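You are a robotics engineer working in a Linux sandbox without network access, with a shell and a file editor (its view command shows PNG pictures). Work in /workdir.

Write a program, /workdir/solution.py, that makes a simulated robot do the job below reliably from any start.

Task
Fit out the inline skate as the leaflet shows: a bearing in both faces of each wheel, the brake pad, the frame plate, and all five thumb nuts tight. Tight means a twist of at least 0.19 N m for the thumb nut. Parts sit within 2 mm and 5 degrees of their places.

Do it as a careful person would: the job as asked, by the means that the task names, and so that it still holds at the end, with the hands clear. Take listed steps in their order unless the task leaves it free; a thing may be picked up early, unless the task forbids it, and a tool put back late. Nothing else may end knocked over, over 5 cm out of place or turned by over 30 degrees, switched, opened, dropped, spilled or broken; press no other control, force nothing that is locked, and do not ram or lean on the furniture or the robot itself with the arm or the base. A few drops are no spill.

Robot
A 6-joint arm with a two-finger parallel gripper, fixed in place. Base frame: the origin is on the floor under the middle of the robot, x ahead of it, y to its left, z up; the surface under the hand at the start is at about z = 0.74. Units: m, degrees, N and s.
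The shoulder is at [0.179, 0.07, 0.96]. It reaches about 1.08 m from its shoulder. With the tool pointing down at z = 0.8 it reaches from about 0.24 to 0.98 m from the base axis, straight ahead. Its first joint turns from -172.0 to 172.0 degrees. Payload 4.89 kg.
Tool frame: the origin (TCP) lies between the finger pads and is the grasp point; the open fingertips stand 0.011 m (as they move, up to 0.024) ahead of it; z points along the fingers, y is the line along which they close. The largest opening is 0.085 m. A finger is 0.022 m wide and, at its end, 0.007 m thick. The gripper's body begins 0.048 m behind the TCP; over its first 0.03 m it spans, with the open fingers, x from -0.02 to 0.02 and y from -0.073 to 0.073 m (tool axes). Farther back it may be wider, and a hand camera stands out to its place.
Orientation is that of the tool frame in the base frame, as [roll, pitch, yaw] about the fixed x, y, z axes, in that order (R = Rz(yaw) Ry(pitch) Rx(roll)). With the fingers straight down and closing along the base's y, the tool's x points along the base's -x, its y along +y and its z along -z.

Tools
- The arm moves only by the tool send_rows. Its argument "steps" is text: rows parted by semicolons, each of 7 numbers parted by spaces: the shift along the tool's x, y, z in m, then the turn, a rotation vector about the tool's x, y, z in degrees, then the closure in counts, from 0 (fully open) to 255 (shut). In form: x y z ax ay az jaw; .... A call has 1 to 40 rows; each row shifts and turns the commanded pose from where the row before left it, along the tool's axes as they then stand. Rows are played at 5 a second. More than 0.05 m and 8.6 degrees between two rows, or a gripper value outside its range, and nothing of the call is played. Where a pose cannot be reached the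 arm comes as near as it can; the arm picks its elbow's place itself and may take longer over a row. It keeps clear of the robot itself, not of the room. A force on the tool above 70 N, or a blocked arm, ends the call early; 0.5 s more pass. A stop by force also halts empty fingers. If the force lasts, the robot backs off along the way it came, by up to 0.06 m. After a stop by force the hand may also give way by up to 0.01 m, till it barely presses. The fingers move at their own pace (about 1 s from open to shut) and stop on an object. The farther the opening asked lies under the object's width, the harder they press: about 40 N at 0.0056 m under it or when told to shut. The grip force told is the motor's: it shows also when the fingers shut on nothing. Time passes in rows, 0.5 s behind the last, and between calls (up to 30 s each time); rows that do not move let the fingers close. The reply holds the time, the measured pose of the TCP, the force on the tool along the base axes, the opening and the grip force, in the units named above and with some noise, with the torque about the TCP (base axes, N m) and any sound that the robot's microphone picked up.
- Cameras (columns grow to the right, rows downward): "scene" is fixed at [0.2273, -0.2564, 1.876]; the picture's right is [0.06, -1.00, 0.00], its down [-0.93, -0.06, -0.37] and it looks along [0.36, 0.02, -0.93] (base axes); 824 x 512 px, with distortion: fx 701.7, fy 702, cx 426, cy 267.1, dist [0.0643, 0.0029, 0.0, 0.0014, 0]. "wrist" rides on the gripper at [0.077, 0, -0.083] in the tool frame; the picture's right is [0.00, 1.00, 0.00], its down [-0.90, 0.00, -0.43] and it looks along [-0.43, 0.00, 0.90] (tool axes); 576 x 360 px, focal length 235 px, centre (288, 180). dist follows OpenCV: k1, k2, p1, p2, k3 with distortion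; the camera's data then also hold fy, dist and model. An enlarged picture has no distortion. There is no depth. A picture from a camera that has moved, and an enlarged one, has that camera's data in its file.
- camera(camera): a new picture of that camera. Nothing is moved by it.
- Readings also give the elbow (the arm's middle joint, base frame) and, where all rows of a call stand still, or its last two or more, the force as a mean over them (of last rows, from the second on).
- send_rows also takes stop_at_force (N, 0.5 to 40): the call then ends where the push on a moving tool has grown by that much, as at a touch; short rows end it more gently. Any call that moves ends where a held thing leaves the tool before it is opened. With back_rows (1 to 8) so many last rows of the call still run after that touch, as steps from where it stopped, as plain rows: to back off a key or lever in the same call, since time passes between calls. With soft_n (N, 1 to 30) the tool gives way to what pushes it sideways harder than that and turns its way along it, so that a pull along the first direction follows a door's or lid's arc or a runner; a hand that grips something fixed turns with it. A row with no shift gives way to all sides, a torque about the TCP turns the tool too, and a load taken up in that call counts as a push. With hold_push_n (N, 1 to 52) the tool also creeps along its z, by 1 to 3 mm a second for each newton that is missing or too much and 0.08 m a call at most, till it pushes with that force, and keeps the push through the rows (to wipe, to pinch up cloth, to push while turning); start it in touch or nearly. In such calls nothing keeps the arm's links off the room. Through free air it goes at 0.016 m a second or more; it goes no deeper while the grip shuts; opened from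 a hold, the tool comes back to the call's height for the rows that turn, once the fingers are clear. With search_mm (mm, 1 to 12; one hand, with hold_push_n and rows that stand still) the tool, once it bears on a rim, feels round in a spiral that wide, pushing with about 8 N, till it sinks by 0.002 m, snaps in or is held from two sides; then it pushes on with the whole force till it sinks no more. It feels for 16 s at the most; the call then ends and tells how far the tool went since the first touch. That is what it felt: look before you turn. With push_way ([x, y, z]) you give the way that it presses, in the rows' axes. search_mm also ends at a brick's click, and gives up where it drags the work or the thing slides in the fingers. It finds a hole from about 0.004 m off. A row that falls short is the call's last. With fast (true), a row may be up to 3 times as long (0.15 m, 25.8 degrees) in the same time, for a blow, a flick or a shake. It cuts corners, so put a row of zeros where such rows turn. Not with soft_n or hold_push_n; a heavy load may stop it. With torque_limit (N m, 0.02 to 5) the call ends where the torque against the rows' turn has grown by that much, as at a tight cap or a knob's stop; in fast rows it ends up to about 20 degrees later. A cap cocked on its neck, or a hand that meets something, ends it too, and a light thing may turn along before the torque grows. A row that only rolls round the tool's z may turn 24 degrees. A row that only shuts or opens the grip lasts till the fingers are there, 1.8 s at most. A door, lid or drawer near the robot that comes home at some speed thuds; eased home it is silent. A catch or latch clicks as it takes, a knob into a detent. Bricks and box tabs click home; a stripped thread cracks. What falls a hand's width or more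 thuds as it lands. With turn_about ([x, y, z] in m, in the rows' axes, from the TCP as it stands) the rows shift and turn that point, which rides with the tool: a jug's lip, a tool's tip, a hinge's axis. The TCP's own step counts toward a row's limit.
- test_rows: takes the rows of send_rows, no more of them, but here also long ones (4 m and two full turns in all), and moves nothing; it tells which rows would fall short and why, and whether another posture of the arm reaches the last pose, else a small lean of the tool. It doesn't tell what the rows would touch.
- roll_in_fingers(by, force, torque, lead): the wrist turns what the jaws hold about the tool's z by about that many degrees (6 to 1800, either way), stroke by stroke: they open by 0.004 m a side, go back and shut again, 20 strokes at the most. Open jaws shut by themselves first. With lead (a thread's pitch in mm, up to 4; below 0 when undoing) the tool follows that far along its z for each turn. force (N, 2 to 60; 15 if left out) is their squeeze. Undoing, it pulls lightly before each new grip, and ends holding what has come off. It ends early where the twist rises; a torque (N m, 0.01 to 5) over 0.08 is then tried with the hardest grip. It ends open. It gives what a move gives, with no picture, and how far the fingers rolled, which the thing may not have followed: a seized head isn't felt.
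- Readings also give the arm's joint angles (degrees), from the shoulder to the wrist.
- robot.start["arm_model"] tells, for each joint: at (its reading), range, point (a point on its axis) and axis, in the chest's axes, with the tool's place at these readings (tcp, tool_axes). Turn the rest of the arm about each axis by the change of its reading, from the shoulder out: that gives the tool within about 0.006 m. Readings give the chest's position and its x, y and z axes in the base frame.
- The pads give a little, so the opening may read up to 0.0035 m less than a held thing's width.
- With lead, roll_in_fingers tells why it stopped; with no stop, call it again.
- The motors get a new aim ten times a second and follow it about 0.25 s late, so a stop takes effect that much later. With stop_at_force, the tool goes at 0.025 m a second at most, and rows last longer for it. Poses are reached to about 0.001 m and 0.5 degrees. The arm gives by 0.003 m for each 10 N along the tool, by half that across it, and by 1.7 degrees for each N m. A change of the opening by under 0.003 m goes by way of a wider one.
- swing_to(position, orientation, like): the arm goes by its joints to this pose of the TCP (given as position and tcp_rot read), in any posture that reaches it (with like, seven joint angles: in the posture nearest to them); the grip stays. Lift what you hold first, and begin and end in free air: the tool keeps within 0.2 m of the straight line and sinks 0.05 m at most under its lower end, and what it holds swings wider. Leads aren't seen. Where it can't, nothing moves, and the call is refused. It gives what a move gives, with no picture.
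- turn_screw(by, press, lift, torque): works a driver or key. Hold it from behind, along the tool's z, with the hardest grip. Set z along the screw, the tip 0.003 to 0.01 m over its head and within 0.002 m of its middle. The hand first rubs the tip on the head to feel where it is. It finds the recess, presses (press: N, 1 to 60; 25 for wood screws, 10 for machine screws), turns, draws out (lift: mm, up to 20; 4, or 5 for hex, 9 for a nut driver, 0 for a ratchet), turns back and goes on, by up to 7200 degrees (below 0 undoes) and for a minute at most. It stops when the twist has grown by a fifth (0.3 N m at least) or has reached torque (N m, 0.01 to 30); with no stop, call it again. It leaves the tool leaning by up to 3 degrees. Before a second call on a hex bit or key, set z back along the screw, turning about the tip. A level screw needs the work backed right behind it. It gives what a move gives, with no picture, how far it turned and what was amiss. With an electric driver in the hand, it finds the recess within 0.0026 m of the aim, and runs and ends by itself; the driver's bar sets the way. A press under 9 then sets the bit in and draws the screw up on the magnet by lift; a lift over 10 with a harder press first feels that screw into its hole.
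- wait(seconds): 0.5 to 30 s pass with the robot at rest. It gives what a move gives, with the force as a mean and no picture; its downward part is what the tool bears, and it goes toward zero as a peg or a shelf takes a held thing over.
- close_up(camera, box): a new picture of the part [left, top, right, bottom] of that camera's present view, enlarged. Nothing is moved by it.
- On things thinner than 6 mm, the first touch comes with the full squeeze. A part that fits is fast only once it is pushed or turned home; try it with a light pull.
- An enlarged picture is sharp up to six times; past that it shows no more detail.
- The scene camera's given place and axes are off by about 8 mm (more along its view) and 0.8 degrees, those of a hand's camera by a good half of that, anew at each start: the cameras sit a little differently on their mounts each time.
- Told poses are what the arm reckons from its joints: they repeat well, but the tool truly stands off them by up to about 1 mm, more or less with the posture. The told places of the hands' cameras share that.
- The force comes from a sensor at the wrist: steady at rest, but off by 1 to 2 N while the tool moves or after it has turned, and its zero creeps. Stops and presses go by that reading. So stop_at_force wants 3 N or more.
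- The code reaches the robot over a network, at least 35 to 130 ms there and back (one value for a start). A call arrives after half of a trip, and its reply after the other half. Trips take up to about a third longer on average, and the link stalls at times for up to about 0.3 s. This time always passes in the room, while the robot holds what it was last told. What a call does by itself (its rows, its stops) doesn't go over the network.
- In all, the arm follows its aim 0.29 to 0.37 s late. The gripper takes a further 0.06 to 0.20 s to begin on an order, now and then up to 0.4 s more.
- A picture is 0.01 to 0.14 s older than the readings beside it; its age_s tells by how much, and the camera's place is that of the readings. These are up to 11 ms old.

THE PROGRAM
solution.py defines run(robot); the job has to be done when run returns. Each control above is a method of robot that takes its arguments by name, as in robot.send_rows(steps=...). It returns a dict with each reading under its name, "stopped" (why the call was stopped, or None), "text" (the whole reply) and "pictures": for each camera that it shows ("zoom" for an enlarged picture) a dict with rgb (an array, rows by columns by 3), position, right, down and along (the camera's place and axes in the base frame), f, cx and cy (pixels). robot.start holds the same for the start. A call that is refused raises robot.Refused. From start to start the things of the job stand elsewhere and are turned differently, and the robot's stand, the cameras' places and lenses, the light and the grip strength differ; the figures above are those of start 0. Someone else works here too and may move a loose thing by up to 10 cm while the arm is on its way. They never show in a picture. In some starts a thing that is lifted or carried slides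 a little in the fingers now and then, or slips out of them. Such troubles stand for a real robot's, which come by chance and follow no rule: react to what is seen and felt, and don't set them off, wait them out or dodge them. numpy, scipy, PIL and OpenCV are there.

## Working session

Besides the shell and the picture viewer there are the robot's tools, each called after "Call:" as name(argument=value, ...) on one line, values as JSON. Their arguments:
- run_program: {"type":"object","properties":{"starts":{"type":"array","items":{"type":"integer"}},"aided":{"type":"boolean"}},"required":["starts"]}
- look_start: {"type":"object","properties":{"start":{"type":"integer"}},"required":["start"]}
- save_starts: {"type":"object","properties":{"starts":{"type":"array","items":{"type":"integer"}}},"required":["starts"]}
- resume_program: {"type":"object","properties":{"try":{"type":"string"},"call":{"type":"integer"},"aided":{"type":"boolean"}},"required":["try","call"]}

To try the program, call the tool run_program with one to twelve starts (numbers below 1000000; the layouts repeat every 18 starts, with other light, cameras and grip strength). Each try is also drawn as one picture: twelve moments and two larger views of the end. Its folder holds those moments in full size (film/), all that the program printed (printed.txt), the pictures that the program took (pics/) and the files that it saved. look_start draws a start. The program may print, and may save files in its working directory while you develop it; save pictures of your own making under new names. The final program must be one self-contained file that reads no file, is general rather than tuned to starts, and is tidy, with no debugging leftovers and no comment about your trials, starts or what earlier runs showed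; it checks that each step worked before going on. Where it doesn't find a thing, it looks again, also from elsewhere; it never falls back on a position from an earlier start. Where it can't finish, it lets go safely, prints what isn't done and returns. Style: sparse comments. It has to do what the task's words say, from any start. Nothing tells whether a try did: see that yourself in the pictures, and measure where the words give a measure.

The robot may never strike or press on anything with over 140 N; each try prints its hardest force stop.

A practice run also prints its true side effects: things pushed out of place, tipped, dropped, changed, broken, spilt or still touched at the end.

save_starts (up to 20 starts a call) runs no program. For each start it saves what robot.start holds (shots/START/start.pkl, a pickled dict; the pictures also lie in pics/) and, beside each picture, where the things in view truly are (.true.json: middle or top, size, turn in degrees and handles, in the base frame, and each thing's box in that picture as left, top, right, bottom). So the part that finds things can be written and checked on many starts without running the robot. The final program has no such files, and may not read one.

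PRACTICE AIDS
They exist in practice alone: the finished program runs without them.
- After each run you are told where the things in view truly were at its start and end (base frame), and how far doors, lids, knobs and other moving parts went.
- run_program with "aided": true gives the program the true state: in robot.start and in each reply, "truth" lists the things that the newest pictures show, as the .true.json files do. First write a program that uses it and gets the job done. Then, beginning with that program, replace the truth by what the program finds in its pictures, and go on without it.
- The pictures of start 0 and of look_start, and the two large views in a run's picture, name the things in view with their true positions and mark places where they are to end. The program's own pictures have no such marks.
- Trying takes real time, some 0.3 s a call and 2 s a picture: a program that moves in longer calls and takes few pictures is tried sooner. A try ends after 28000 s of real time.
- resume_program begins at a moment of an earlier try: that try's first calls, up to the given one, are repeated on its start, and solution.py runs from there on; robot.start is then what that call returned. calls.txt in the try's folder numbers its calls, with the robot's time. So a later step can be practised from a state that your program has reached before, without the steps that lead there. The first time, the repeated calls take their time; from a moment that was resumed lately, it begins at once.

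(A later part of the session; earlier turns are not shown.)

```bash
cd /workdir && ls && ls src && wc -l src/*.py && cat lg.sh sm.sh
```

```text
S14.pkl
body.py
build.py
cal016.pkl
cal14.npy
ed.py
ld.py
lg.sh
lib0.py
mont.py
pics
runs
sh.py
shots
sm.sh
sol_029.py
solution.py
src
src_old
src_v2
start0
t1.py
t10.py
t11.py
t12.py
t13.py
t14.py
t15.py
t16.py
t17.py
t18.py
t19.py
t2.py
t20.py
t21.py
t22.py
t23.py
t24.py
t25.py
t26.py
t27.py
t28.py
t29.py
t3.py
t30.py
t31.py
t32.py
t4.py
t5.py
t6.py
t7.py
t8.py
t9.py
view
vis0.py
a_head.py
b_view.py
c_arm.py
d_room.py
e_job.py
exp1.py
exp2.py
exp_survey.py
x_a.py
x_b.py
x_test.py
z_debug.py
  199 src/a_head.py
  352 src/b_view.py
  227 src/c_arm.py
  172 src/d_room.py
  773 src/e_job.py
   41 src/exp1.py
   42 src/exp2.py
   28 src/exp_survey.py
    3 src/x_a.py
   24 src/x_b.py
   56 src/x_test.py
   44 src/z_debug.py
 1961 total
#!/bin/bash
# lg.sh RUN [from-regex] : condensed log
sed -E 's/np\.float64\(([-0-9.e]*[0-9])\)/\1/g; s/([0-9]\.[0-9]{3})[0-9]+/\1/g; s/array\(//g; s/\]\)/]/g; s/  +/ /g' runs/$1/log.txt
#!/bin/bash
# sm.sh RUN : notable events
./lg.sh $1 | awk '
/^=====/ {cur=$0; shown=0; next}
function show(s){ if(!shown){print cur; shown=1}; print substr(s,1,210) }
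/SLIPPED|strays|None|set down|PRINT|Traceback|Error|left the tool|passed its limit|blocked|turn over|drag|NOTE|TWIST|solid/ {show($0); next}
/^(table|mount|skate|loose|bare|leaflet)/ {if ($1!="loose" && $1!="leaflet") print substr($0,1,150); next}
/ best / { for(i=1;i<=NF;i++) if($i=="clear" && $(i+1)<8) show($0); next}
/on stud / { for(i=1;i<=NF;i++) if($i=="depth" && ($(i+1)<2.8 || $(i-1)!=0 || $(i-2)!=0)) show($0); next}
/plate on studs/ {show($0); next}
/feel top/ { r=$NF; if((r>1.0 && r<6.5) || r<-0.8 || r>9) show($0); next}
'
```

```bash
cd /workdir && ./lg.sh 031_start31 | awk '/===== thumb nut 1/{f=1} f' | grep -E "TWIST|roll/|feel top|=====" | head -100
```

```text
===== thumb nut 1 399 735.8
 feel top [-121.5 0. 0. ] rise 7.9
 425 842.7 w923 roll/tighten/screw_down/fit 0 roll [599.5 -36.8 848.3] yaw -170 lag 0.0 F [2.1, -1.8, -3.4] op 0.038 0.0 ['fingers rolled: 1070.0', 'strokes: 7']
 426 907.1 w990 roll/tighten/screw_down/fit 0 roll [600.1 -36.4 845.5] yaw -170 lag 0.0 F [2.1, -1.6, -3.7] op 0.038 0.1 ['fingers rolled: 900.0', 'strokes: 6']
 427 942.2 w1022 roll/tighten/screw_down/fit 0 roll [599.9 -36.2 844.9] yaw -6 lag 0.0 F [0.1, 0.1, -0.4] op 0.038 0.0 ['fingers rolled: 181.0', 'strokes: 4', 'stopped: the twist at the wrist rose to the torque asked for']
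TWIST [0.28] idle 0.01 open 0.01
 feel top [-121.5 0. 0. ] rise 0.2
===== thumb nut 2 440 960.9
 feel top [-59.5 0. 0. ] rise 8.0
 469 1077.5 w1128 roll/tighten/screw_down/fit 0 roll [599.3 -98.3 847.4] yaw -180 lag 0.0 F [1.4, -1.4, -3.2] op 0.038 0.0 ['fingers rolled: 1080.0', 'strokes: 7']
 470 1141.4 w1190 roll/tighten/screw_down/fit 0 roll [599.6 -98.1 844.9] yaw -180 lag 0.0 F [1.5, -1.4, -3.5] op 0.038 0.1 ['fingers rolled: 900.0', 'strokes: 6']
 471 1167.3 w1215 roll/tighten/screw_down/fit 0 roll [599.5 -98.3 844.7] yaw -120 lag 0.0 F [1.2, -1.0, -3.2] op 0.038 0.1 ['fingers rolled: 126.0', 'strokes: 3', 'stopped: the twist at the wrist rose to the torque asked for']
TWIST [ 0.12 0.09 0.04 0.03 0.1 0.18 0.26 0.24 0.26 0.2 0.16 0.14 0.07 0.04 0.01 -0.04 0.06 0.17 0.18 0.14 0.12 0.1 0.04 0.01 -0.01 -0.07 0.04 0.14 0.17 0.1 0.07 0.06 0.01] idle 0.01 open -0.10
 feel top [-59.5 0. 0. ] rise 0.2
 524 1243.0 w1289 roll/tighten/screw_down/fit 0 roll [599.7 -98.3 842.6] yaw -9 lag 0.0 F [0.5, -0.5, -0.5] op 0.038 0.0 ['fingers rolled: 7.0', 'strokes: 2', 'stopped: the twist at the wrist rose to the torque asked for']
TWIST [ 0.17 0.14 0.1 0.09 0.04 0.01 0.12 0.2 0.24 0.18 0.16 0.12 0.1 0.04 -0. -0.02 0.09 0.16 0.17 0.17 0.12 0.09 0.04 0.01 -0.03 -0.04 0.04 0.12 0.15 0.12 0.09 0.04 -0.03] idle 0.04 open -0.08
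 feel top [-59.5 0. 0. ] rise 0.3
TWIST [ 0.21 0.16 0.12 0.1 0.05 -0.01 0.09 0.17 0.26 0.19 0.18 0.11 0.1 0.04 0.01 -0.05 0.07 0.16 0.21 0.16 0.11 0.08 0.04 0.01 -0.03 -0.08 0.02 0.12 0.2 0.11 0.06 0.03 -0.02] idle 0.03 open -0.12
 feel top [-59.5 0. 0. ] rise 0.5
 626 1375.2 w1429 roll/tighten/screw_down/fit 0 roll [599.6 -98.4 843.2] yaw -9 lag 0.0 F [0.1, 0.0, -0.1] op 0.038 0.1 ['fingers rolled: 7.0', 'strokes: 2', 'stopped: the twist at the wrist rose to the torque asked for']
TWIST [ 0.18 0.15 0.12 0.07 0.05 0.01 0.11 0.2 0.21 0.17 0.15 0.12 0.08 0.03 -0.02 -0.04 0.06 0.15 0.18 0.14 0.1 0.07 0.03 0. -0.06 -0.08 0.01 0.14 0.15 0.1 0.06 0.03 0.01] idle 0.03 open -0.13
 feel top [-59.5 0. 0. ] rise 0.4
TWIST [ 0.21 0.18 0.11 0.08 0.03 0.03 0.12 0.21 0.21 0.2 0.15 0.12 0.08 0.05 0.01 -0.01 0.08 0.18 0.18 0.17 0.12 0.08 0.03 0. -0.03 -0.06 0.06 0.14 0.15 0.12 0.07 0.05 0. ] idle 0.03 open -0.11
 feel top [-59.5 0. 0. ] rise 0.3
 731 1512.6 w1552 roll/tighten/screw_down/fit 0 roll [599.8 -98.6 843.2] yaw -9 lag 0.0 F [0.1, -0.5, -0.2] op 0.038 0.0 ['fingers rolled: 7.0', 'strokes: 2', 'stopped: the twist at the wrist rose to the torque asked for']
TWIST [ 0.2 0.15 0.12 0.1 0.05 -0.01 0.1 0.2 0.26 0.2 0.15 0.12 0.1 0.06 0.01 -0.03 0.08 0.17 0.2 0.15 0.12 0.07 0.04 0.01 -0.03 -0.07 0.04 0.14 0.2 0.11 0.1 0.07 0.02] idle 0.01 open -0.12
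 feel top [-59.5 0. 0. ] rise 0.3
```

```bash
cd /workdir && cat src/a_head.py src/c_arm.py
```

```text
"""Fits out the inline skate: bearings, wheels, brake pad, frame plate and thumb nuts."""
import copy
from dataclasses import dataclass, replace

import cv2
import numpy as np
from scipy import ndimage
from scipy.optimize import least_squares
from scipy.spatial.transform import Rotation

MM = 0.001
UP = np.array([0.0, 0.0, 1.0])

# The robot
FIRST_AXIS = np.array([0.06, 0.0, 0.0])
SHOULDER_HEIGHT = 0.96
WRIST_SIDE, WRIST_LINK, TOOL_LENGTH = 0.129, 0.1, 0.242
EASY_STRETCH, FULL_STRETCH = 0.8, 0.814
MAX_OPENING = 0.0853
FINGER_HALF_WIDTH, FINGER_THICKNESS = 11 * MM, 7 * MM
CAMERA_IN_TOOL = np.array([0.077, 0.0, -0.0825])
CAMERA_AXES = Rotation.from_euler("zy", [90, -25.5], degrees=True).as_matrix()

# The skate's frame: x toward the heel, y toward the boot, z up from the table.
TABLE = 0.74
STUDS = np.array([[-121.5, 0, 0], [-59.5, 0, 0], [2.5, 0, 0], [64.5, 0, 0], [121.5, 8, 0]]) * MM
BOARD_TOP, PEG_TOP, REST_TOP = np.array([12, 17, 12]) * MM
FRAME_TOP, COLLAR_TOP, WHEEL_TOP, PLATE_TOP, STUD_TIP = np.array([46, 47, 69, 75, 87.5]) * MM
LEVELS = (0, BOARD_TOP, PEG_TOP, FRAME_TOP, WHEEL_TOP, PLATE_TOP)
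PLATE_LENGTH, PLATE_WIDTH, PLATE_THICKNESS, PLATE_MIDDLE = np.array([272, 50, 6, 11]) * MM
LEAFLET_FOOT, LEAFLET_SLOPE, LEAFLET_WIDTH, LEAFLET_HEIGHT = 0.197, 0.5, 0.42, 0.275
TABLE_CORNERS = np.array([[-0.555, -0.147], [0.545, 0.385]])
FIXTURES = np.array([                           # lowest corner, highest corner
    [(-167, -35, 0), (155, 192, 12)],           # board
    [(-136, -14, 0), (136, 37, 46)],            # frame
    [(-152, 37, 0), (120, 85, 103)],            # sole and toe
    [(-95, 37, 0), (120, 155, 103)],            # instep
    [(-20, 100, 0), (122, 208, 108)],           # shaft
    [(-2000, 385, 0), (2000, 900, 900)],        # partition
    [(-2000, 100, 0), (-590, 900, 250)],        # the neighbours' benches
    [(580, 100, 0), (2000, 900, 250)]]) * MM
STUD_RADIUS = 4 * MM

LANE_EDGE = -0.046
CARRY_HEIGHTS = (0.045, 0.08, 0.125, 0.2)
LEANS = range(-51, 40, 3)
PLATE_ROLL = 25
NUT_LEAD = 1.25
TIGHT_TWIST, AIMED_TWIST = 0.19, 0.28

RED = (346, 14)
COLLAR_EDGES = ((5.72 * MM, (1, -1.5, 0)),)
HOLE_EDGES = ((4.15 * MM, (1, -1, 0)),)


@dataclass(frozen=True)
class Kind:
    """A round part. `edges` are circles on its top face, each with the colour mix that rises outward."""
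    name: str
    width: float
    height: float
    hues: tuple
    saturation: float
    colour_radius: float
    edges: tuple
    profile: tuple      # its outline as heights and radii, in mm
    squeeze: float      # openings asked to grip it, to let it go and to press on it
    release: float
    astride: float
    tips: float         # fingertips above its underside
    offset: float = 0   # its middle along the tool's x
    yaw: float = 0      # turn of the tool at the stud, to clear sole and neighbours

    @property
    def middle(self):
        """Height of the middle of its rim."""
        widest = max(radius for _, radius in self.profile)
        return np.mean([height for height, radius in self.profile if radius == widest]) * MM

    def reach(self, axis, directions):
        """How far the part extends in each direction from the middle of its underside."""
        heights, radii = np.transpose(self.profile) * MM
        along = (np.asarray(directions) @ axis)[..., None]
        return (heights * along + radii * np.sqrt(np.clip(1 - along ** 2, 0, 1))).max(-1)


BEARING = Kind("bearing", 22 * MM, 7 * MM, (205, 245), 0.42, 9 * MM,
               ((6.0 * MM, (-1, 0, 0.7)), (9.1 * MM, (1, 0, -0.7))), ((0, 11), (7, 11)),
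               squeeze=19 * MM, release=30 * MM, astride=12 * MM, tips=-3 * MM)
WHEEL = Kind("wheel", 58 * MM, 22 * MM, (62, 105), 0.45, 29 * MM,
             ((19 * MM, (0, 1, -1)),), ((0, 21), (3, 25.5), (7, 28.3), (11, 29), (15, 28.3), (19, 25.5), (22, 21)),
             squeeze=0, release=62 * MM, astride=24 * MM, tips=6 * MM, offset=-3 * MM, yaw=40)
PAD = Kind("brake pad", 37 * MM, 22 * MM, (12, 35), 0.6, 18.5 * MM,
           ((4.15 * MM, (1, 0, 0)),), ((0, 17), (3, 18.5), (19, 18.5), (22, 17)),
           squeeze=32 * MM, release=43 * MM, astride=14 * MM, tips=6 * MM, yaw=45)
NUT = Kind("thumb nut", 24.5 * MM, 14 * MM, (36, 66), 0.42, 12.3 * MM,
           ((4.4 * MM, (0.5, 0.5, -0.5)), (12.2 * MM, (0, -1, 1))), ((0, 7), (3, 12.2), (14, 12.2)),
           squeeze=21 * MM, release=33 * MM, astride=0, tips=2.5 * MM)
KINDS = (BEARING, WHEEL, PAD, NUT)


@dataclass(frozen=True)
class Seat:
    name: str
    kind: Kind
    stud: int
    top: float      # height of the part's top when it is home
    floor: float    # height of what lies under the fingertips there


UNDER_PLATE = ([Seat(f"lower bearing {i + 1}", BEARING, i, COLLAR_TOP + BEARING.height, FRAME_TOP) for i in range(4)]
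               + [Seat(f"wheel {i + 1}", WHEEL, i, WHEEL_TOP, FRAME_TOP) for i in range(4)]
               + [Seat(f"upper bearing {i + 1}", BEARING, i, WHEEL_TOP, WHEEL_TOP) for i in range(4)]
               + [Seat("brake pad", PAD, 4, WHEEL_TOP, FRAME_TOP)])
OVER_PLATE = [Seat(f"thumb nut {i + 1}", NUT, i, PLATE_TOP + NUT.height + MM, PLATE_TOP) for i in range(5)]


class Trouble(Exception):
    """A step that could not be completed."""


class Slipped(Trouble):
    """The part has left the fingers."""


class OutOfReach(Trouble):
    """No pose both reaches the place and keeps clear of the room."""


def turn(axes, degrees):
    return Rotation.from_euler(axes, degrees, degrees=True).as_matrix()


def heading(degrees):
    angle = np.radians(degrees)
    return np.stack([np.cos(angle), np.sin(angle), np.zeros_like(angle)], -1)


def angle_of(vector):
    return float(np.degrees(np.arctan2(vector[1], vector[0])))


def wrap(degrees):
    return (degrees + 180) % 360 - 180


def at_height(point, z):
    return np.array([point[0], point[1], z])


def flat_distance(a, b):
    return np.linalg.norm((np.asarray(a) - b)[..., :2], axis=-1)


def down(yaw, lean=0.0):
    """Tool pointing down, the camera looking toward `yaw`; `lean` tips the fingers that way."""
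    return turn("z", 180 + yaw) @ turn("x", 180) @ turn("y", -lean)


@dataclass
class Frame:
    origin: np.ndarray
    axes: np.ndarray

    @property
    def yaw(self):
        return angle_of(self.axes[:, 0])

    @property
    def tilt(self):
        return float(np.degrees(np.arccos(np.clip(self.axes[2, 2], -1, 1))))

    def to_base(self, local):
        return self.origin + np.asarray(local) @ self.axes.T

    def to_local(self, points):
        return (np.asarray(points) - self.origin) @ self.axes

    def shifted(self, shift):
        return Frame(self.origin + shift, self.axes)

    def inverse(self):
        return Frame(-self.origin @ self.axes, self.axes.T)

    def __matmul__(self, inner):
        return Frame(self.to_base(inner.origin), self.axes @ inner.axes)

    def degrees_from(self, other):
        return float(np.degrees(Rotation.from_matrix(self.axes.T @ other.axes).magnitude()))


def fit_level_frame(local, points, z):
    """The level frame that lays `local` on `points` in plan, and the largest misfit."""
    a, b = (np.asarray(p)[:, :2] @ [1, 1j] for p in (local, points))
    spin = np.sum((b - b.mean()) * np.conj(a - a.mean()))
    spin /= abs(spin)
    shift = b.mean() - spin * a.mean()
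    frame = Frame(np.array([shift.real, shift.imag, z]), turn("z", np.degrees(np.angle(spin))))
    return frame, float(abs(spin * a + shift - b).max())
def azimuth(point):
    return angle_of(point - FIRST_AXIS)


def arm_plane(point):
    """The direction in which the arm points when the wrist is over `point`."""
    radius = max(flat_distance(point, FIRST_AXIS), WRIST_SIDE)
    return azimuth(point) - np.degrees(np.arcsin(WRIST_SIDE / radius))


def wrist_joints(pose):
    """The wrist's three joints, from the tool back, and the shoulder."""
    third = pose.to_base([0, 0, -TOOL_LENGTH])
    outward = heading(arm_plane(third))
    lean = np.arctan2(pose.axes[:, 2] @ outward, -pose.axes[2, 2])
    second = third - WRIST_LINK * (np.cos(lean) * outward + np.sin(lean) * UP)
    return third, second, second - WRIST_SIDE * np.cross(UP, outward), at_height(FIRST_AXIS, SHOULDER_HEIGHT)


def stretch(pose):
    """Length that upper arm and forearm must span."""
    _, _, first, shoulder = wrist_joints(pose)
    return float(np.linalg.norm(first - shoulder))


def wrist_roll(pose):
    """Angle of the last joint from the middle of its range."""
    third, second, _, _ = wrist_joints(pose)
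    return angle_of((second - third) @ pose.axes)


def within_reach(pose):
    """The pose, drawn toward the robot as far as is needed to reach it."""
    while stretch(pose) > EASY_STRETCH + 5 * MM and flat_distance(pose.origin, FIRST_AXIS) > 0.3:
        pose = pose.shifted(-3 * MM * heading(azimuth(pose.origin)))
    return pose


def fingertip_length(opening):
    return float(np.interp(opening / MM, [25, 37, 50, 59, 72, 85], [23.2, 22.0, 20.0, 18.4, 15.0, 10.3])) * MM


def finger_balls(pose, opening):
    """The fingers as rows of x, y, z, radius."""
    half, tip = opening / MM / 2, fingertip_length(opening) / MM
    balls = np.array([ball for side in (-1, 1) for ball in (
        (-7, side * (half + 4), tip - 4, 4), (0, side * (half + 4), tip - 4, 4), (7, side * (half + 4), tip - 4, 4),
        (0, side * (half + 4), tip - 22, 11), (0, side * (half + 12), tip - 52, 18))]) * MM
    return np.c_[pose.to_base(balls[:, :3]), balls[:, 3]]


def fingertip_corners(opening):
    """The outer corners of the fingertips, in the tool's frame."""
    return np.array([(x * FINGER_HALF_WIDTH, y * (opening / 2 + FINGER_THICKNESS), fingertip_length(opening))
                     for x in (-1, 1) for y in (-1, 1)])


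def body_balls(pose):
    """Gripper body, camera, wrist and forearm as rows of x, y, z, radius."""
    balls = np.array([(0, -53, -60, 20), (0, 53, -60, 20), (0, 0, -100, 38), (0, 0, -140, 40), (0, 0, -190, 42),
                      (0, 0, -255, 50), (82, 0, -96, 20), (-38, 0, -100, 26)]) * MM
    _, second, first, shoulder = wrist_joints(pose)
    links = [second, (first + second) / 2, first] + [first + t * (shoulder - first) for t in (0.08, 0.16, 0.24, 0.32)]
    return np.r_[np.c_[pose.to_base(balls[:, :3]), balls[:, 3]], np.c_[links, [0.055] * 3 + [0.04] * 4]]


@dataclass
class Hand:
    opening: float
    load: np.ndarray = None     # balls in the tool's frame

    def balls(self, pose):
        fingers = finger_balls(pose, self.opening)
        return fingers if self.load is None else np.r_[fingers, np.c_[pose.to_base(self.load[:, :3]), self.load[:, 3]]]


def poses_between(start, end, step):
    """Even steps from one pose to another, turning the way that the last joint can go."""
    yaw0, yaw1 = (arm_plane(p.origin) + wrap(p.yaw + 180 - arm_plane(p.origin)) for p in (start, end))
    if start.degrees_from(end) < 10:
        yaw1 = yaw0 + wrap(yaw1 - yaw0)
    tilt = turn("z", -yaw0) @ start.axes
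    swing = Rotation.from_matrix(tilt.T @ turn("z", -yaw1) @ end.axes).as_rotvec()
    shift, degrees = end.origin - start.origin, abs(yaw1 - yaw0) + np.degrees(np.linalg.norm(swing))
    count = int(max(1, np.ceil(np.linalg.norm(shift) / step), np.ceil(degrees / 8.4)))
    return [Frame(start.origin + t * shift,
                  turn("z", yaw0 + t * (yaw1 - yaw0)) @ tilt @ Rotation.from_rotvec(t * swing).as_matrix())
            for t in np.arange(1, count + 1) / count]


def viewpoint(target, yaw, height, slant=0.0, lean=0.0):
    """Tool pose whose camera sees `target` from `height` above it, `slant` degrees off the vertical."""
    axes = down(yaw, lean)
    camera = target + height * (UP - np.tan(np.radians(slant)) * heading(yaw))
    return Frame(camera - axes @ CAMERA_IN_TOOL, axes)


class Arm:
    """Moves the tool to poses in the base frame and takes wrist pictures."""

    def __init__(self, robot):
        self.robot = robot
        self.lens = View(robot.start["pictures"]["wrist"], np.zeros(6))
        self.mount = np.zeros(6)
        self.biases = [np.zeros(3)]
        self.jaw = 0
        self.adopt(robot.start)

    def read(self, reply):
        self.reply = reply
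        self.pose = Frame(np.array(reply["position"]) - np.mean(self.biases, 0), turn("xyz", reply["tcp_rot"]))
        self.opening = reply["opening"]

    def adopt(self, reply):
        """Takes the measured pose as the one that the next rows start from."""
        self.read(reply)
        self.aim = self.pose

    def misses(self, pose):
        return float(np.linalg.norm(self.pose.origin - pose.origin)) + self.pose.degrees_from(pose) * MM

    def row(self, shift=(0, 0, 0), spin=(0, 0, 0)):
        return " ".join(f"{v:.6f}" for v in (*shift, *spin)) + f" {self.jaw}"

    def rows_to(self, goal, step):
        rows = []
        for pose in poses_between(self.aim, goal, step):
            change = self.aim.inverse() @ pose
            rows.append(self.row(change.origin, Rotation.from_matrix(change.axes).as_rotvec(degrees=True)))
            self.aim = pose
        return rows

    def play(self, rows, **limits):
        """Plays rows; False if they were cut short."""
        for first in range(0, len(rows), 40):
            self.read(self.robot.send_rows(steps="; ".join(rows[first:first + 40]), **limits))
            #D trace(self, rows, limits)
            if self.reply["stopped"]:
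                self.adopt(self.reply)
                return False
        return True

    def move(self, *poses, step=0.045):
        """Free move through the poses; what the tool lacks at the end is made up in the next move."""
        done = self.play([row for pose in poses for row in self.rows_to(pose, step)] + [self.row()] * 3)
        self.adopt(self.reply)
        return done

    def settle_at(self, pose):
        for _ in range(4):
            self.move(pose, step=0.01)
            if flat_distance(self.pose.origin, pose.origin) < 0.35 * MM and self.pose.degrees_from(pose) < 0.25:
                break

    def feel(self, *poses, force=6, step=4 * MM):
        """Guarded move; True if it met something."""
        return not self.play([row for pose in poses for row in self.rows_to(pose, step)], stop_at_force=force)

    def wipe(self, pose, force):
        """Level move that keeps pressing down."""
        downward = [round(float(v), 4) for v in -self.aim.axes[2]]
        self.play([self.row()] * 3 + self.rows_to(pose, 4 * MM), hold_push_n=force, push_way=downward)
        self.adopt(self.reply)

    def back_off(self, distance):
        self.move(within_reach(self.aim.shifted(-distance * self.aim.axes[:, 2])), step=0.015)

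    def set_opening(self, width):
        """Sets the opening for the rows to come."""
        self.jaw = int(np.clip(round(255 * (1 - width / MAX_OPENING)), 0, 255))

    def grip(self, width):
        self.set_opening(width)
        self.play([self.row()] * 3)

    @property
    def asked_opening(self):
        return MAX_OPENING * (1 - self.jaw / 255)

    def holds(self, width):
        return max(width - 5 * MM, self.asked_opening + MM) < self.opening < width + 2.5 * MM

    def roll(self, degrees):
        """Screws down what stands between the fingers; True once it resists."""
        self.adopt(self.robot.roll_in_fingers(by=degrees, force=15, torque=TIGHT_TWIST, lead=NUT_LEAD))
        #D trace(self, [], "roll")
        self.set_opening(self.opening)
        return "rose to the torque" in self.reply["text"]

    def spin(self, degrees):
        """Turns the downward tool about its own axis; the twist that the wrist then reads."""
        count = int(abs(degrees) // 20) + 1
        self.play([self.row(spin=(0, 0, degrees / count))] * count)
        self.adopt(self.reply)
        return self.reply["moment"][2]

    def tighten(self, enough):
        """Turns the nut between the open fingers in small steps; the twist that it bore at the last one.

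        A weak grip slips from flute to flute; once that has happened, `enough` will do.
        """
        opening = self.asked_opening
        self.spin(wrist_roll(self.pose) - 50)
        idle = np.mean([self.spin(4) for _ in range(3)][1:])
        self.grip(0)
        #D twists = []
        for aim in [AIMED_TWIST] * 11 + [enough] * 22:
            loaded = self.spin(3)
            #D twists.append(loaded - idle)
            if loaded > idle + aim:
                break
        self.grip(opening)
        #D log("TWIST", np.array(twists), "idle %.2f open %.2f" % (idle, self.reply["moment"][2]))
        return loaded - (self.reply["moment"][2] + self.spin(0)) / 2

    def look(self, target=None, zoom=1.0):
        """Wrist picture, enlarged round `target` if that is given."""
        if target is None:
            view = View(self.robot.camera(camera="wrist")["pictures"]["wrist"], self.mount)
        else:
            self.lens.set_camera(self.pose @ Frame(CAMERA_IN_TOOL, CAMERA_AXES) @ mounted(self.mount))
            whole = np.array(self.lens.rgb.shape[1::-1])
            corner = np.clip(self.lens.project(target) - whole / zoom / 2, 0, whole - whole / zoom)
            box = [int(round(v)) for v in (*corner, *(corner + whole / zoom))]
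            view = View(self.robot.close_up(camera="wrist", box=box)["pictures"]["zoom"], self.mount)
        self.biases.append(self.reply["position"] + self.pose.axes @ CAMERA_IN_TOOL - view.told.origin)
        return view
```

```bash
cd /workdir && sed -n 1,400p src/e_job.py
```

```text
@dataclass
class Held:
    kind: Kind      # None for the frame plate
    grip: Frame     # the part's frame, counted in the tool's
    source: Frame   # where it lay

    @property
    def width(self):
        return self.kind.width if self.kind else PLATE_WIDTH

    def tool_for(self, place):
        return place @ self.grip.inverse()

    def balls(self):
        if self.kind:
            radius = self.kind.height / 2
            centres = (self.width / 2 - radius) * heading(np.arange(0, 360, 45.0)) + radius * UP
        else:
            radius = PLATE_THICKNESS / 2
            centres = np.array([(x * PLATE_LENGTH, PLATE_MIDDLE + y * PLATE_WIDTH, -radius)
                                for x in np.linspace(-0.49, 0.49, 13) for y in (-0.44, 0.44)])
        return np.c_[self.grip.to_base(centres), np.full(len(centres), radius)]


def grasp_pose(kind, part, yaw, lean, on_peg):
    """Tool pose that grips a round part across its rim."""
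    axes = down(yaw, lean)
    outward = -axes[:, 0] * (1 if lean >= 0 else -1)
    middle = part.to_base(kind.middle * UP)
    foot = at_height(middle, part.origin[2] - kind.reach(part.axes[:, 2], -UP))
    if lean:
        slope = np.radians(abs(lean))
        overlap = min(FINGER_HALF_WIDTH * np.cos(slope), 3.5 * MM / np.tan(slope))
        corner = foot + 1.5 * MM * UP - overlap * at_height(outward, 0) / np.cos(slope)
        tips = corner + FINGER_HALF_WIDTH * outward
    elif part.tilt:
        tips = at_height(middle, max(middle[2] - 5 * MM, foot[2] + 1.5 * MM))
    else:
        tips = foot + (kind.tips if on_peg else max(kind.tips, 1.5 * MM)) * UP + kind.offset * outward
    return Frame(tips - fingertip_length(kind.width) * axes[:, 2], axes)


def clutter_round(view, centre, half=0.08):
    points = grid(centre, half, 2 * MM)
    return points[ndimage.binary_opening(warm(view.sample(points)))]


class Job:
    def __init__(self, robot):
        self.arm = Arm(robot)
        self.room = None
        self.overview = []
        self.loose = {kind: [] for kind in KINDS}
        self.held = None
        self.twists = {}

    # Moving

    def check_grip(self):
        if self.held and not self.arm.holds(self.held.width):
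            self.held = None
            raise Slipped("it slipped out of the fingers")

    @property
    def hand(self):
        if self.held:
            return Hand(self.held.width, self.held.balls())
        return Hand(max(self.arm.opening, self.arm.asked_opening))

    def travel(self, goal):
        """Goes to a pose; by feel where the way is tight or has been blocked."""
        arm = self.arm
        for margin in (2 * MM, np.inf):
            route, gap = self.room.route(arm.aim, goal, self.hand)
            if gap < margin:
                #D log("NOTE by feel", gap / MM)
                blocked = arm.feel(*route, force=12)
            else:
                blocked = not arm.move(*route, step=0.03 if self.held else 0.045)
            if not blocked and 2.5 * MM < arm.misses(goal) < 0.03:
                arm.move(goal)
            self.check_grip()
            if arm.misses(goal) < 5 * MM:
                return
            arm.move(within_reach(arm.aim))
            arm.back_off(0.03)
        raise Trouble("the arm is blocked")

    def let_go(self, opening, distance):
        self.arm.grip(opening)
        self.held = None
        self.arm.back_off(distance)

    # Getting to know the bench

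    def find_skate(self):
        arm = self.arm
        arm.set_opening(0)
        arm.move(arm.aim.shifted(max(TABLE + 0.41 - arm.aim.origin[2], 0) * UP))
        for radius in (0.58, 0.48):
            for yaw in (-20, -45, 5, 30, -70):
                arm.move(viewpoint(at_height(FIRST_AXIS + radius * heading(yaw), TABLE), yaw, 0.52, lean=-15))
                skate = skate_in(arm.look())
                if skate:
                    return skate
        raise Trouble("the skate was not found")

    def survey(self, height=0.5, rows=(0.0,), count=5):
        """Pictures of the whole table from above."""
        room, views = self.room, []
        self.arm.set_opening(0)
        for y in rows:
            for x in np.linspace(-0.4, 0.4, count):
                self.travel(room.in_clear(viewpoint(room.skate.to_base([x, y, 0]), room.facing, height, lean=-8)))
                views.append(self.arm.look())
        return views

    def sightings(self, views, kind):
        """Places where the pictures show loose parts of this kind, the most often seen first."""
        groups = []
        for view in views:
            centre = at_height(view.origin, self.room.table + kind.height + PEG_TOP * (kind is BEARING))
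            height = view.origin[2] - centre[2]
            for spot in spots(view, kind, centre, 1.1 * height, height / 280):
                if self.room.may_be_loose(view, spot):
                    near = [group for group in groups if flat_distance(group[0], spot) < 0.4 * kind.width + 0.012]
                    near[0].append(spot) if near else groups.append([spot])
        groups.sort(key=lambda group: (-min(len(group), 2), flat_distance(group[0], FIRST_AXIS)))
        return [np.median(group, 0) for group in groups]

    def read_overview(self, leaflet_view):
        for view in (leaflet_view, *self.overview):
            view.set_mount(self.arm.mount)
        self.room.measure_leaflet(leaflet_view)
        self.room.measure_bare_table(self.overview)
        self.loose = {kind: self.sightings(self.overview, kind) for kind in KINDS}
        #D [log("loose", k.name, np.array([self.room.skate.to_local(p)[:2] for p in self.loose[k]]).T / MM) for k in KINDS]; log("bare", len(self.room.bare))

    def bare_spots(self, near, radius):
        """Places on the table with so much free room round them, the nearest first."""
        points = self.room.bare[self.room.elbow_room > radius]
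        for kind in KINDS:
            for place in self.loose[kind]:
                points = points[flat_distance(points, place) > radius + kind.width / 2]
        if not len(points):
            raise Trouble("there is no free place on the table")
        return points[np.argsort(flat_distance(points, near))]

    def touch_table(self):
        arm, room = self.arm, self.room
        arm.set_opening(0)
        for spot in self.bare_spots(room.skate.origin, 0.04)[::15][:4]:
            pose = Frame(spot + fingertip_length(0) * UP, down(room.facing))
            self.travel(pose.shifted(0.045 * UP))
            arm.feel(pose.shifted(6 * MM * UP)) or arm.feel(pose.shifted(-6 * MM * UP), force=5, step=MM)
            rise = arm.pose.origin[2] - pose.origin[2]
            #D log("table", rise / MM)
            arm.back_off(0.045)
            if abs(rise) < 5 * MM:
                room.skate = room.skate.shifted(rise * UP)
                return
        raise Trouble("the table was not felt")

    def calibrate(self):
        """Finds how the wrist camera sits on its mount, from the rack of bearings."""
        arm, room = self.arm, self.room
        for rise in (0, 0.02, 0.04):
            bearings = self.loose[BEARING]
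            if len(bearings) >= 4:
                rack = at_height(np.median(bearings, 0), room.table + PEG_TOP + BEARING.height)
                arm.set_opening(MAX_OPENING)
                views = []
                for yaw, height, slant in ((-90, 0.28, 20), (0, 0.28, 5), (90, 0.28, 20),
                                           (90, 0.14, 25), (0, 0.14, 25), (-90, 0.14, 25)):
                    self.travel(room.in_clear(viewpoint(rack, room.facing + yaw, height + rise, slant)))
                    views.append(arm.look(rack, height / 0.14))
                mount = fit_mount(views, rack[2])
                if mount is not None:
                    arm.mount = mount
                    return
            self.loose[BEARING] = self.sightings(self.survey(0.4), BEARING)
        raise Trouble("the bearings were not found")

    def measure_studs(self):
        """Refines the skate's frame from the collars of the studs, each seen from straight above."""
        arm, room = self.arm, self.room
        for height in (0.19, 0.22, 0.17):
            seen, shift = {}, np.zeros(3)
            for i, stud in enumerate(STUDS):
                nominal = room.skate.to_base(stud + COLLAR_TOP * UP)
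                for _ in range(3):
                    self.travel(viewpoint(nominal + shift, room.facing, height).shifted(-self.camera_error()))
                    view = arm.look(nominal + shift, 4)
                    centre, _ = match_circle(view, nominal + shift, COLLAR_EDGES, 6 * MM if seen else 0.018)
                    circle = fit_circle(view, centre, COLLAR_EDGES)
                    shift = (circle.centre if circle else centre) - nominal
                    #D log("stud", i, circle, shift / MM, flat_distance(nominal + shift, view.origin) / MM)
                    if circle and flat_distance(circle.centre, view.origin) < 4 * MM:
                        seen[i] = circle.centre
                        break
            if len(seen) >= 4:
                skate, misfit = fit_level_frame(STUDS[list(seen)], list(seen.values()), room.table)
                #D log("skate", skate.origin / MM, skate.yaw, misfit / MM)
                if misfit < 0.7 * MM:
                    room.skate = skate
                    return
        raise Trouble("the studs were not found")

    def camera_error(self):
        return down(self.room.facing) @ CAMERA_AXES @ self.arm.mount[:3]

    def learn_bench(self):
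        room = self.room = Room(self.find_skate())
        self.travel(viewpoint(room.skate.to_base([-0.15, -0.1, 0]), room.facing, 0.5, lean=30))
        leaflet_view = self.arm.look()
        room.measure_leaflet(leaflet_view)
        self.overview = self.survey()
        room.skate = skate_in(self.overview[2]) or room.skate
        self.read_overview(leaflet_view)
        self.touch_table()
        self.calibrate()
        for view in self.overview:
            view.set_mount(self.arm.mount)
        skate = skate_in(self.overview[2]) or room.skate
        room.skate = Frame(at_height(skate.origin, room.table), skate.axes)
        self.measure_studs()
        self.read_overview(leaflet_view)

    # Finding and taking round parts

    def measure(self, kind, guess, levels, zoom):
        """The underside of the part whose top is seen at `guess`, if it stands upright on one of `levels`."""
        view = self.arm.look(guess, zoom)
        tops = self.room.table + kind.height + np.array(levels)
        circle = find_face(view, kind, [view.in_line(guess, z) for z in tops], 8 * MM)
        #D log("   measure", kind.name, circle and (circle.centre / MM, round(circle.scale, 4), round(circle.spread / MM, 3), by_size(view, circle)[2] / MM - self.room.table / MM - kind.height / MM))
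        if circle is None:
            return None
        top = tops[abs(tops - by_size(view, circle)[2]).argmin()]
        if abs(top - by_size(view, circle)[2]) > 0.06 * (view.origin[2] - top):
            return None
        return Frame(view.in_line(circle.centre, top) - kind.height * UP, np.eye(3))

    def inspect(self, kind, spot, view):
        """The frame of the part that `view` shows at `spot`, however it lies."""
        arm, room = self.arm, self.room
        guesses = np.array([view.in_line(spot, room.table + z) for z in np.arange(0.005, 0.11, 0.005)])
        steep, views = room.vantage(spot, 0.22, azimuth(spot)), []
        arm.set_opening(MAX_OPENING)
        for way in (-80, 180, 80):
            self.travel(room.in_clear(steep.shifted(0.13 * heading(azimuth(spot) + way))))
            views.append(arm.look(guesses[6], 3))
        part = fit_solid(views, kind, guesses)
        if part and not part.tilt:
            level = min(LEVELS, key=lambda level: abs(room.table + level - part.origin[2]))
            if abs(room.table + level - part.origin[2]) < 2.5 * MM:
                return Frame(at_height(part.origin, room.table + level), part.axes)
        return part

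    def locate(self, kind):
        """Looks closely at the next loose part of this kind; its frame and a picture of its surroundings."""
        arm, room = self.arm, self.room
        for search in (None, {}, dict(height=0.34, rows=(-0.06, 0.13), count=7)):
            if search is not None:
                self.loose[kind] = self.sightings(self.survey(**search), kind)
            for _ in range(len(self.loose[kind]) + 3):
                if not self.loose[kind]:
                    break
                guess = self.loose[kind].pop(0)
                arm.set_opening(kind.width + 0.016)
                self.travel(room.vantage(guess, 0.22, azimuth(guess), 22 if kind is NUT else 6))
                view = arm.look()
                seen = sorted(self.sightings([view], kind), key=lambda spot: flat_distance(spot, guess))
                there = bool(seen) and flat_distance(seen[0], guess) < 0.03
                part = self.measure(kind, seen[0] if there else guess, LEVELS, 4)
                if part is None and there:
                    part = self.inspect(kind, seen[0], view)
                if part and room.may_be_loose(view, part.to_base(kind.middle * UP)):
                    self.loose[kind] = [p for p in self.loose[kind] if flat_distance(p, part.origin) > 0.7 * kind.width]
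                    return part, view
                self.note_strays(kind, [spot for spot in seen if 0.03 < flat_distance(spot, guess) < 0.15])
        raise Trouble(f"no {kind.name} was found")

    def note_strays(self, kind, places):
        """Puts those of the places that are new first in line; True if there were any."""
        known = self.loose[kind]
        strays = [place for place in places if all(flat_distance(place, other) > 0.015 for other in known)]
        #D log("strays", kind.name, [self.room.skate.to_local(p) / MM for p in strays])
        self.loose[kind] = strays + known
        return bool(strays)

    def look_for_stray(self, kind):
        """After a part got away: looks under the hand, then over the whole table."""
        self.arm.set_opening(MAX_OPENING)
        below = at_height(self.arm.pose.origin, self.room.table)
        self.travel(self.room.vantage(below, 0.32, azimuth(below)))
        if not self.note_strays(kind, self.sightings([self.arm.look()], kind)):
            self.note_strays(kind, self.sightings(self.survey(0.4), kind))

    def clutter_near(self, kind, part, view):
        """What else lies on the table round a part, in plan."""
        middle = part.to_base(kind.middle * UP)
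        if middle[2] - self.room.table > kind.width / 2 + 5 * MM or not part.tilt and part.origin[2] - self.room.table > 5 * MM:
            return np.zeros((0, 3))
        z = self.room.table + 8 * MM
        clutter = clutter_round(view, at_height(middle, z), 0.08 if flat_distance(middle, FIRST_AXIS) < 0.95 else 0.15)
        own = [view.in_line(part.to_base(height * UP), z) for height in np.linspace(0, kind.height, 5)]
        return clutter[flat_distance(clutter[:, None], own).min(1) > kind.width / 2 + (7 if part.tilt else 3) * MM]

    def plan_grasp(self, kind, part, clutter, swing):
        """Yaw and lean of the tool. A part that lies wrong is taken so that it can be put down turned."""
        room, far = self.room, azimuth(part.origin)
        upside_down, aslant = part.tilt > 160, 0 < part.tilt <= 160
        across = angle_of(-part.axes[:, 2])

        def pose_of(yaw, lean):
            return grasp_pose(kind, part, yaw, lean, self.on_peg(part))

        def cost_of(yaw, lean):
            if upside_down:
                return (8 * (lean not in (LEANS[0], LEANS[-1])) + 0.01 * abs(wrap(yaw - far - swing))) * MM
            if aslant:
                return (0.2 * abs(lean) + 0.1 * abs(wrap(2 * (yaw - across))) + 0.02 * abs(wrap(yaw - across))) * MM
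            if lean:
                return (9 + 0.15 * abs(lean) + 2 * (lean < 0) + 0.01 * abs(wrap(2 * (yaw - far)))) * MM
            return 0.02 * MM * abs(wrap(yaw - room.facing - kind.yaw - swing))

        if aslant:
            play = 10 if part.tilt > 35 else 45
            yaws = [across + flip + yaw for flip in (0, 180) for yaw in range(-play, play + 1, 5)]
        else:
            yaws = [room.facing + yaw for yaw in range(-180, 180, 5)]
        options = [(yaw, lean) for yaw in yaws for lean in LEANS if abs(lean) != 3]
        return room.best(options, pose_of, cost_of, Hand(kind.width + 0.016), clutter)

    def on_peg(self, part):
        return abs(part.origin[2] - self.room.table - PEG_TOP) < MM

    def draw_nearer(self, kind, part, clutter):
        """Sets the corner of a fingertip in the part's bore and drags it toward the robot."""
        arm, room = self.arm, self.room
        middle = part.to_base(kind.middle * UP)
        top = at_height(middle, part.origin[2] + kind.reach(part.axes[:, 2], UP))
        hand, rolls = (Hand(0.072), (3, 10, 20)) if kind is WHEEL else (Hand(0.03), (35, 45, 55))

        def pose_of(yaw, lean, roll):
            axes = down(azimuth(top) + yaw, lean) @ turn("z", roll)
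            corners = fingertip_corners(hand.opening) @ axes.T
            hook = top - 0.06 * kind.width * (UP + heading(azimuth(top) + yaw))
            return Frame(hook - corners[corners[:, 2].argmin()], axes)

        def worth(pull):
            shifts = np.linspace(0.2, 1, 9)[:, None] * pull
            gaps = [room.distance(at_height(middle, room.table + 5 * MM) + shifts).min() - kind.width / 2,
                    flat_distance((middle + shifts)[:, None], clutter).min(initial=1) - kind.width / 2,
                    min(room.clearance(pose.shifted(shift), hand) for shift in shifts)]
            return min(*gaps, 0.01) - 0.08 * flat_distance(middle + pull, FIRST_AXIS)

        options = [(yaw, lean, side * roll) for yaw in range(-42, 43, 3) for lean in range(36, 61, 3)
                   for roll in rolls for side in (-1, 1)]
        pose = pose_of(*room.best(options, pose_of, lambda yaw, lean, roll: 0.05 * MM * lean, hand, enough=0.015))
        pull = max((-length * heading(azimuth(top) + yaw) for length in (0.05, 0.09, 0.13) for yaw in range(-70, 71, 10)),
                   key=worth)
        #D log("drag", kind.name, room.skate.to_local(middle) / MM, pull @ room.skate.axes / MM, (worth(pull) + 0.08 * flat_distance(middle + pull, FIRST_AXIS)) / MM)
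        away = 0.02 * UP + 0.015 * pull / np.linalg.norm(pull)
        arm.grip(hand.opening)
        self.travel(within_reach(pose.shifted(away)))
        if not arm.feel(pose.shifted(7 * MM * UP)) and arm.feel(pose.shifted(-0.012 * UP), force=4, step=1.5 * MM):
            arm.wipe(arm.aim.shifted(pull), 3)
            top = top + pull
        arm.move(within_reach(arm.aim.shifted(away)), step=0.01)
        self.loose[kind].insert(0, top)

    def pick(self, kind):
        arm, before = self.arm, None
        for swing in (0, 0, 0, 60, -60, 90, 0):
            part, view = self.locate(kind)
            clutter = self.clutter_near(kind, part, view)
            try:
                yaw, lean = self.plan_grasp(kind, part, clutter, swing)
            except OutOfReach:
                self.draw_nearer(kind, part, clutter)
                continue
            pose, hover = grasp_pose(kind, part, yaw, lean, self.on_peg(part)), max(kind.height + 0.026, 0.04)
            arm.set_opening(kind.width + 0.016)
            self.travel(within_reach(pose.shifted(-hover * pose.axes[:, 2])))
            seen = part
            if not part.tilt:
                seen = self.measure(kind, part.to_base(kind.height * UP), [part.origin[2] - self.room.table], 3)
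                #D log("   at hover", kind.name, part.origin / MM, seen and (seen.origin - part.origin) / MM)
                if seen is None and before and flat_distance(before.origin, part.origin) < 3 * MM:
                    seen = part
                seen = seen and Frame(seen.origin, turn("z", yaw))
            if seen and flat_distance(seen.origin, part.origin) < 6 * MM:
                if self.grasp(kind, seen, grasp_pose(kind, seen, yaw, lean, self.on_peg(seen)), hover):
                    return
            before = part
            self.loose[kind].insert(0, at_height(part.origin, part.origin[2] + kind.height))
        raise Trouble(f"the {kind.name} could not be gripped")
```

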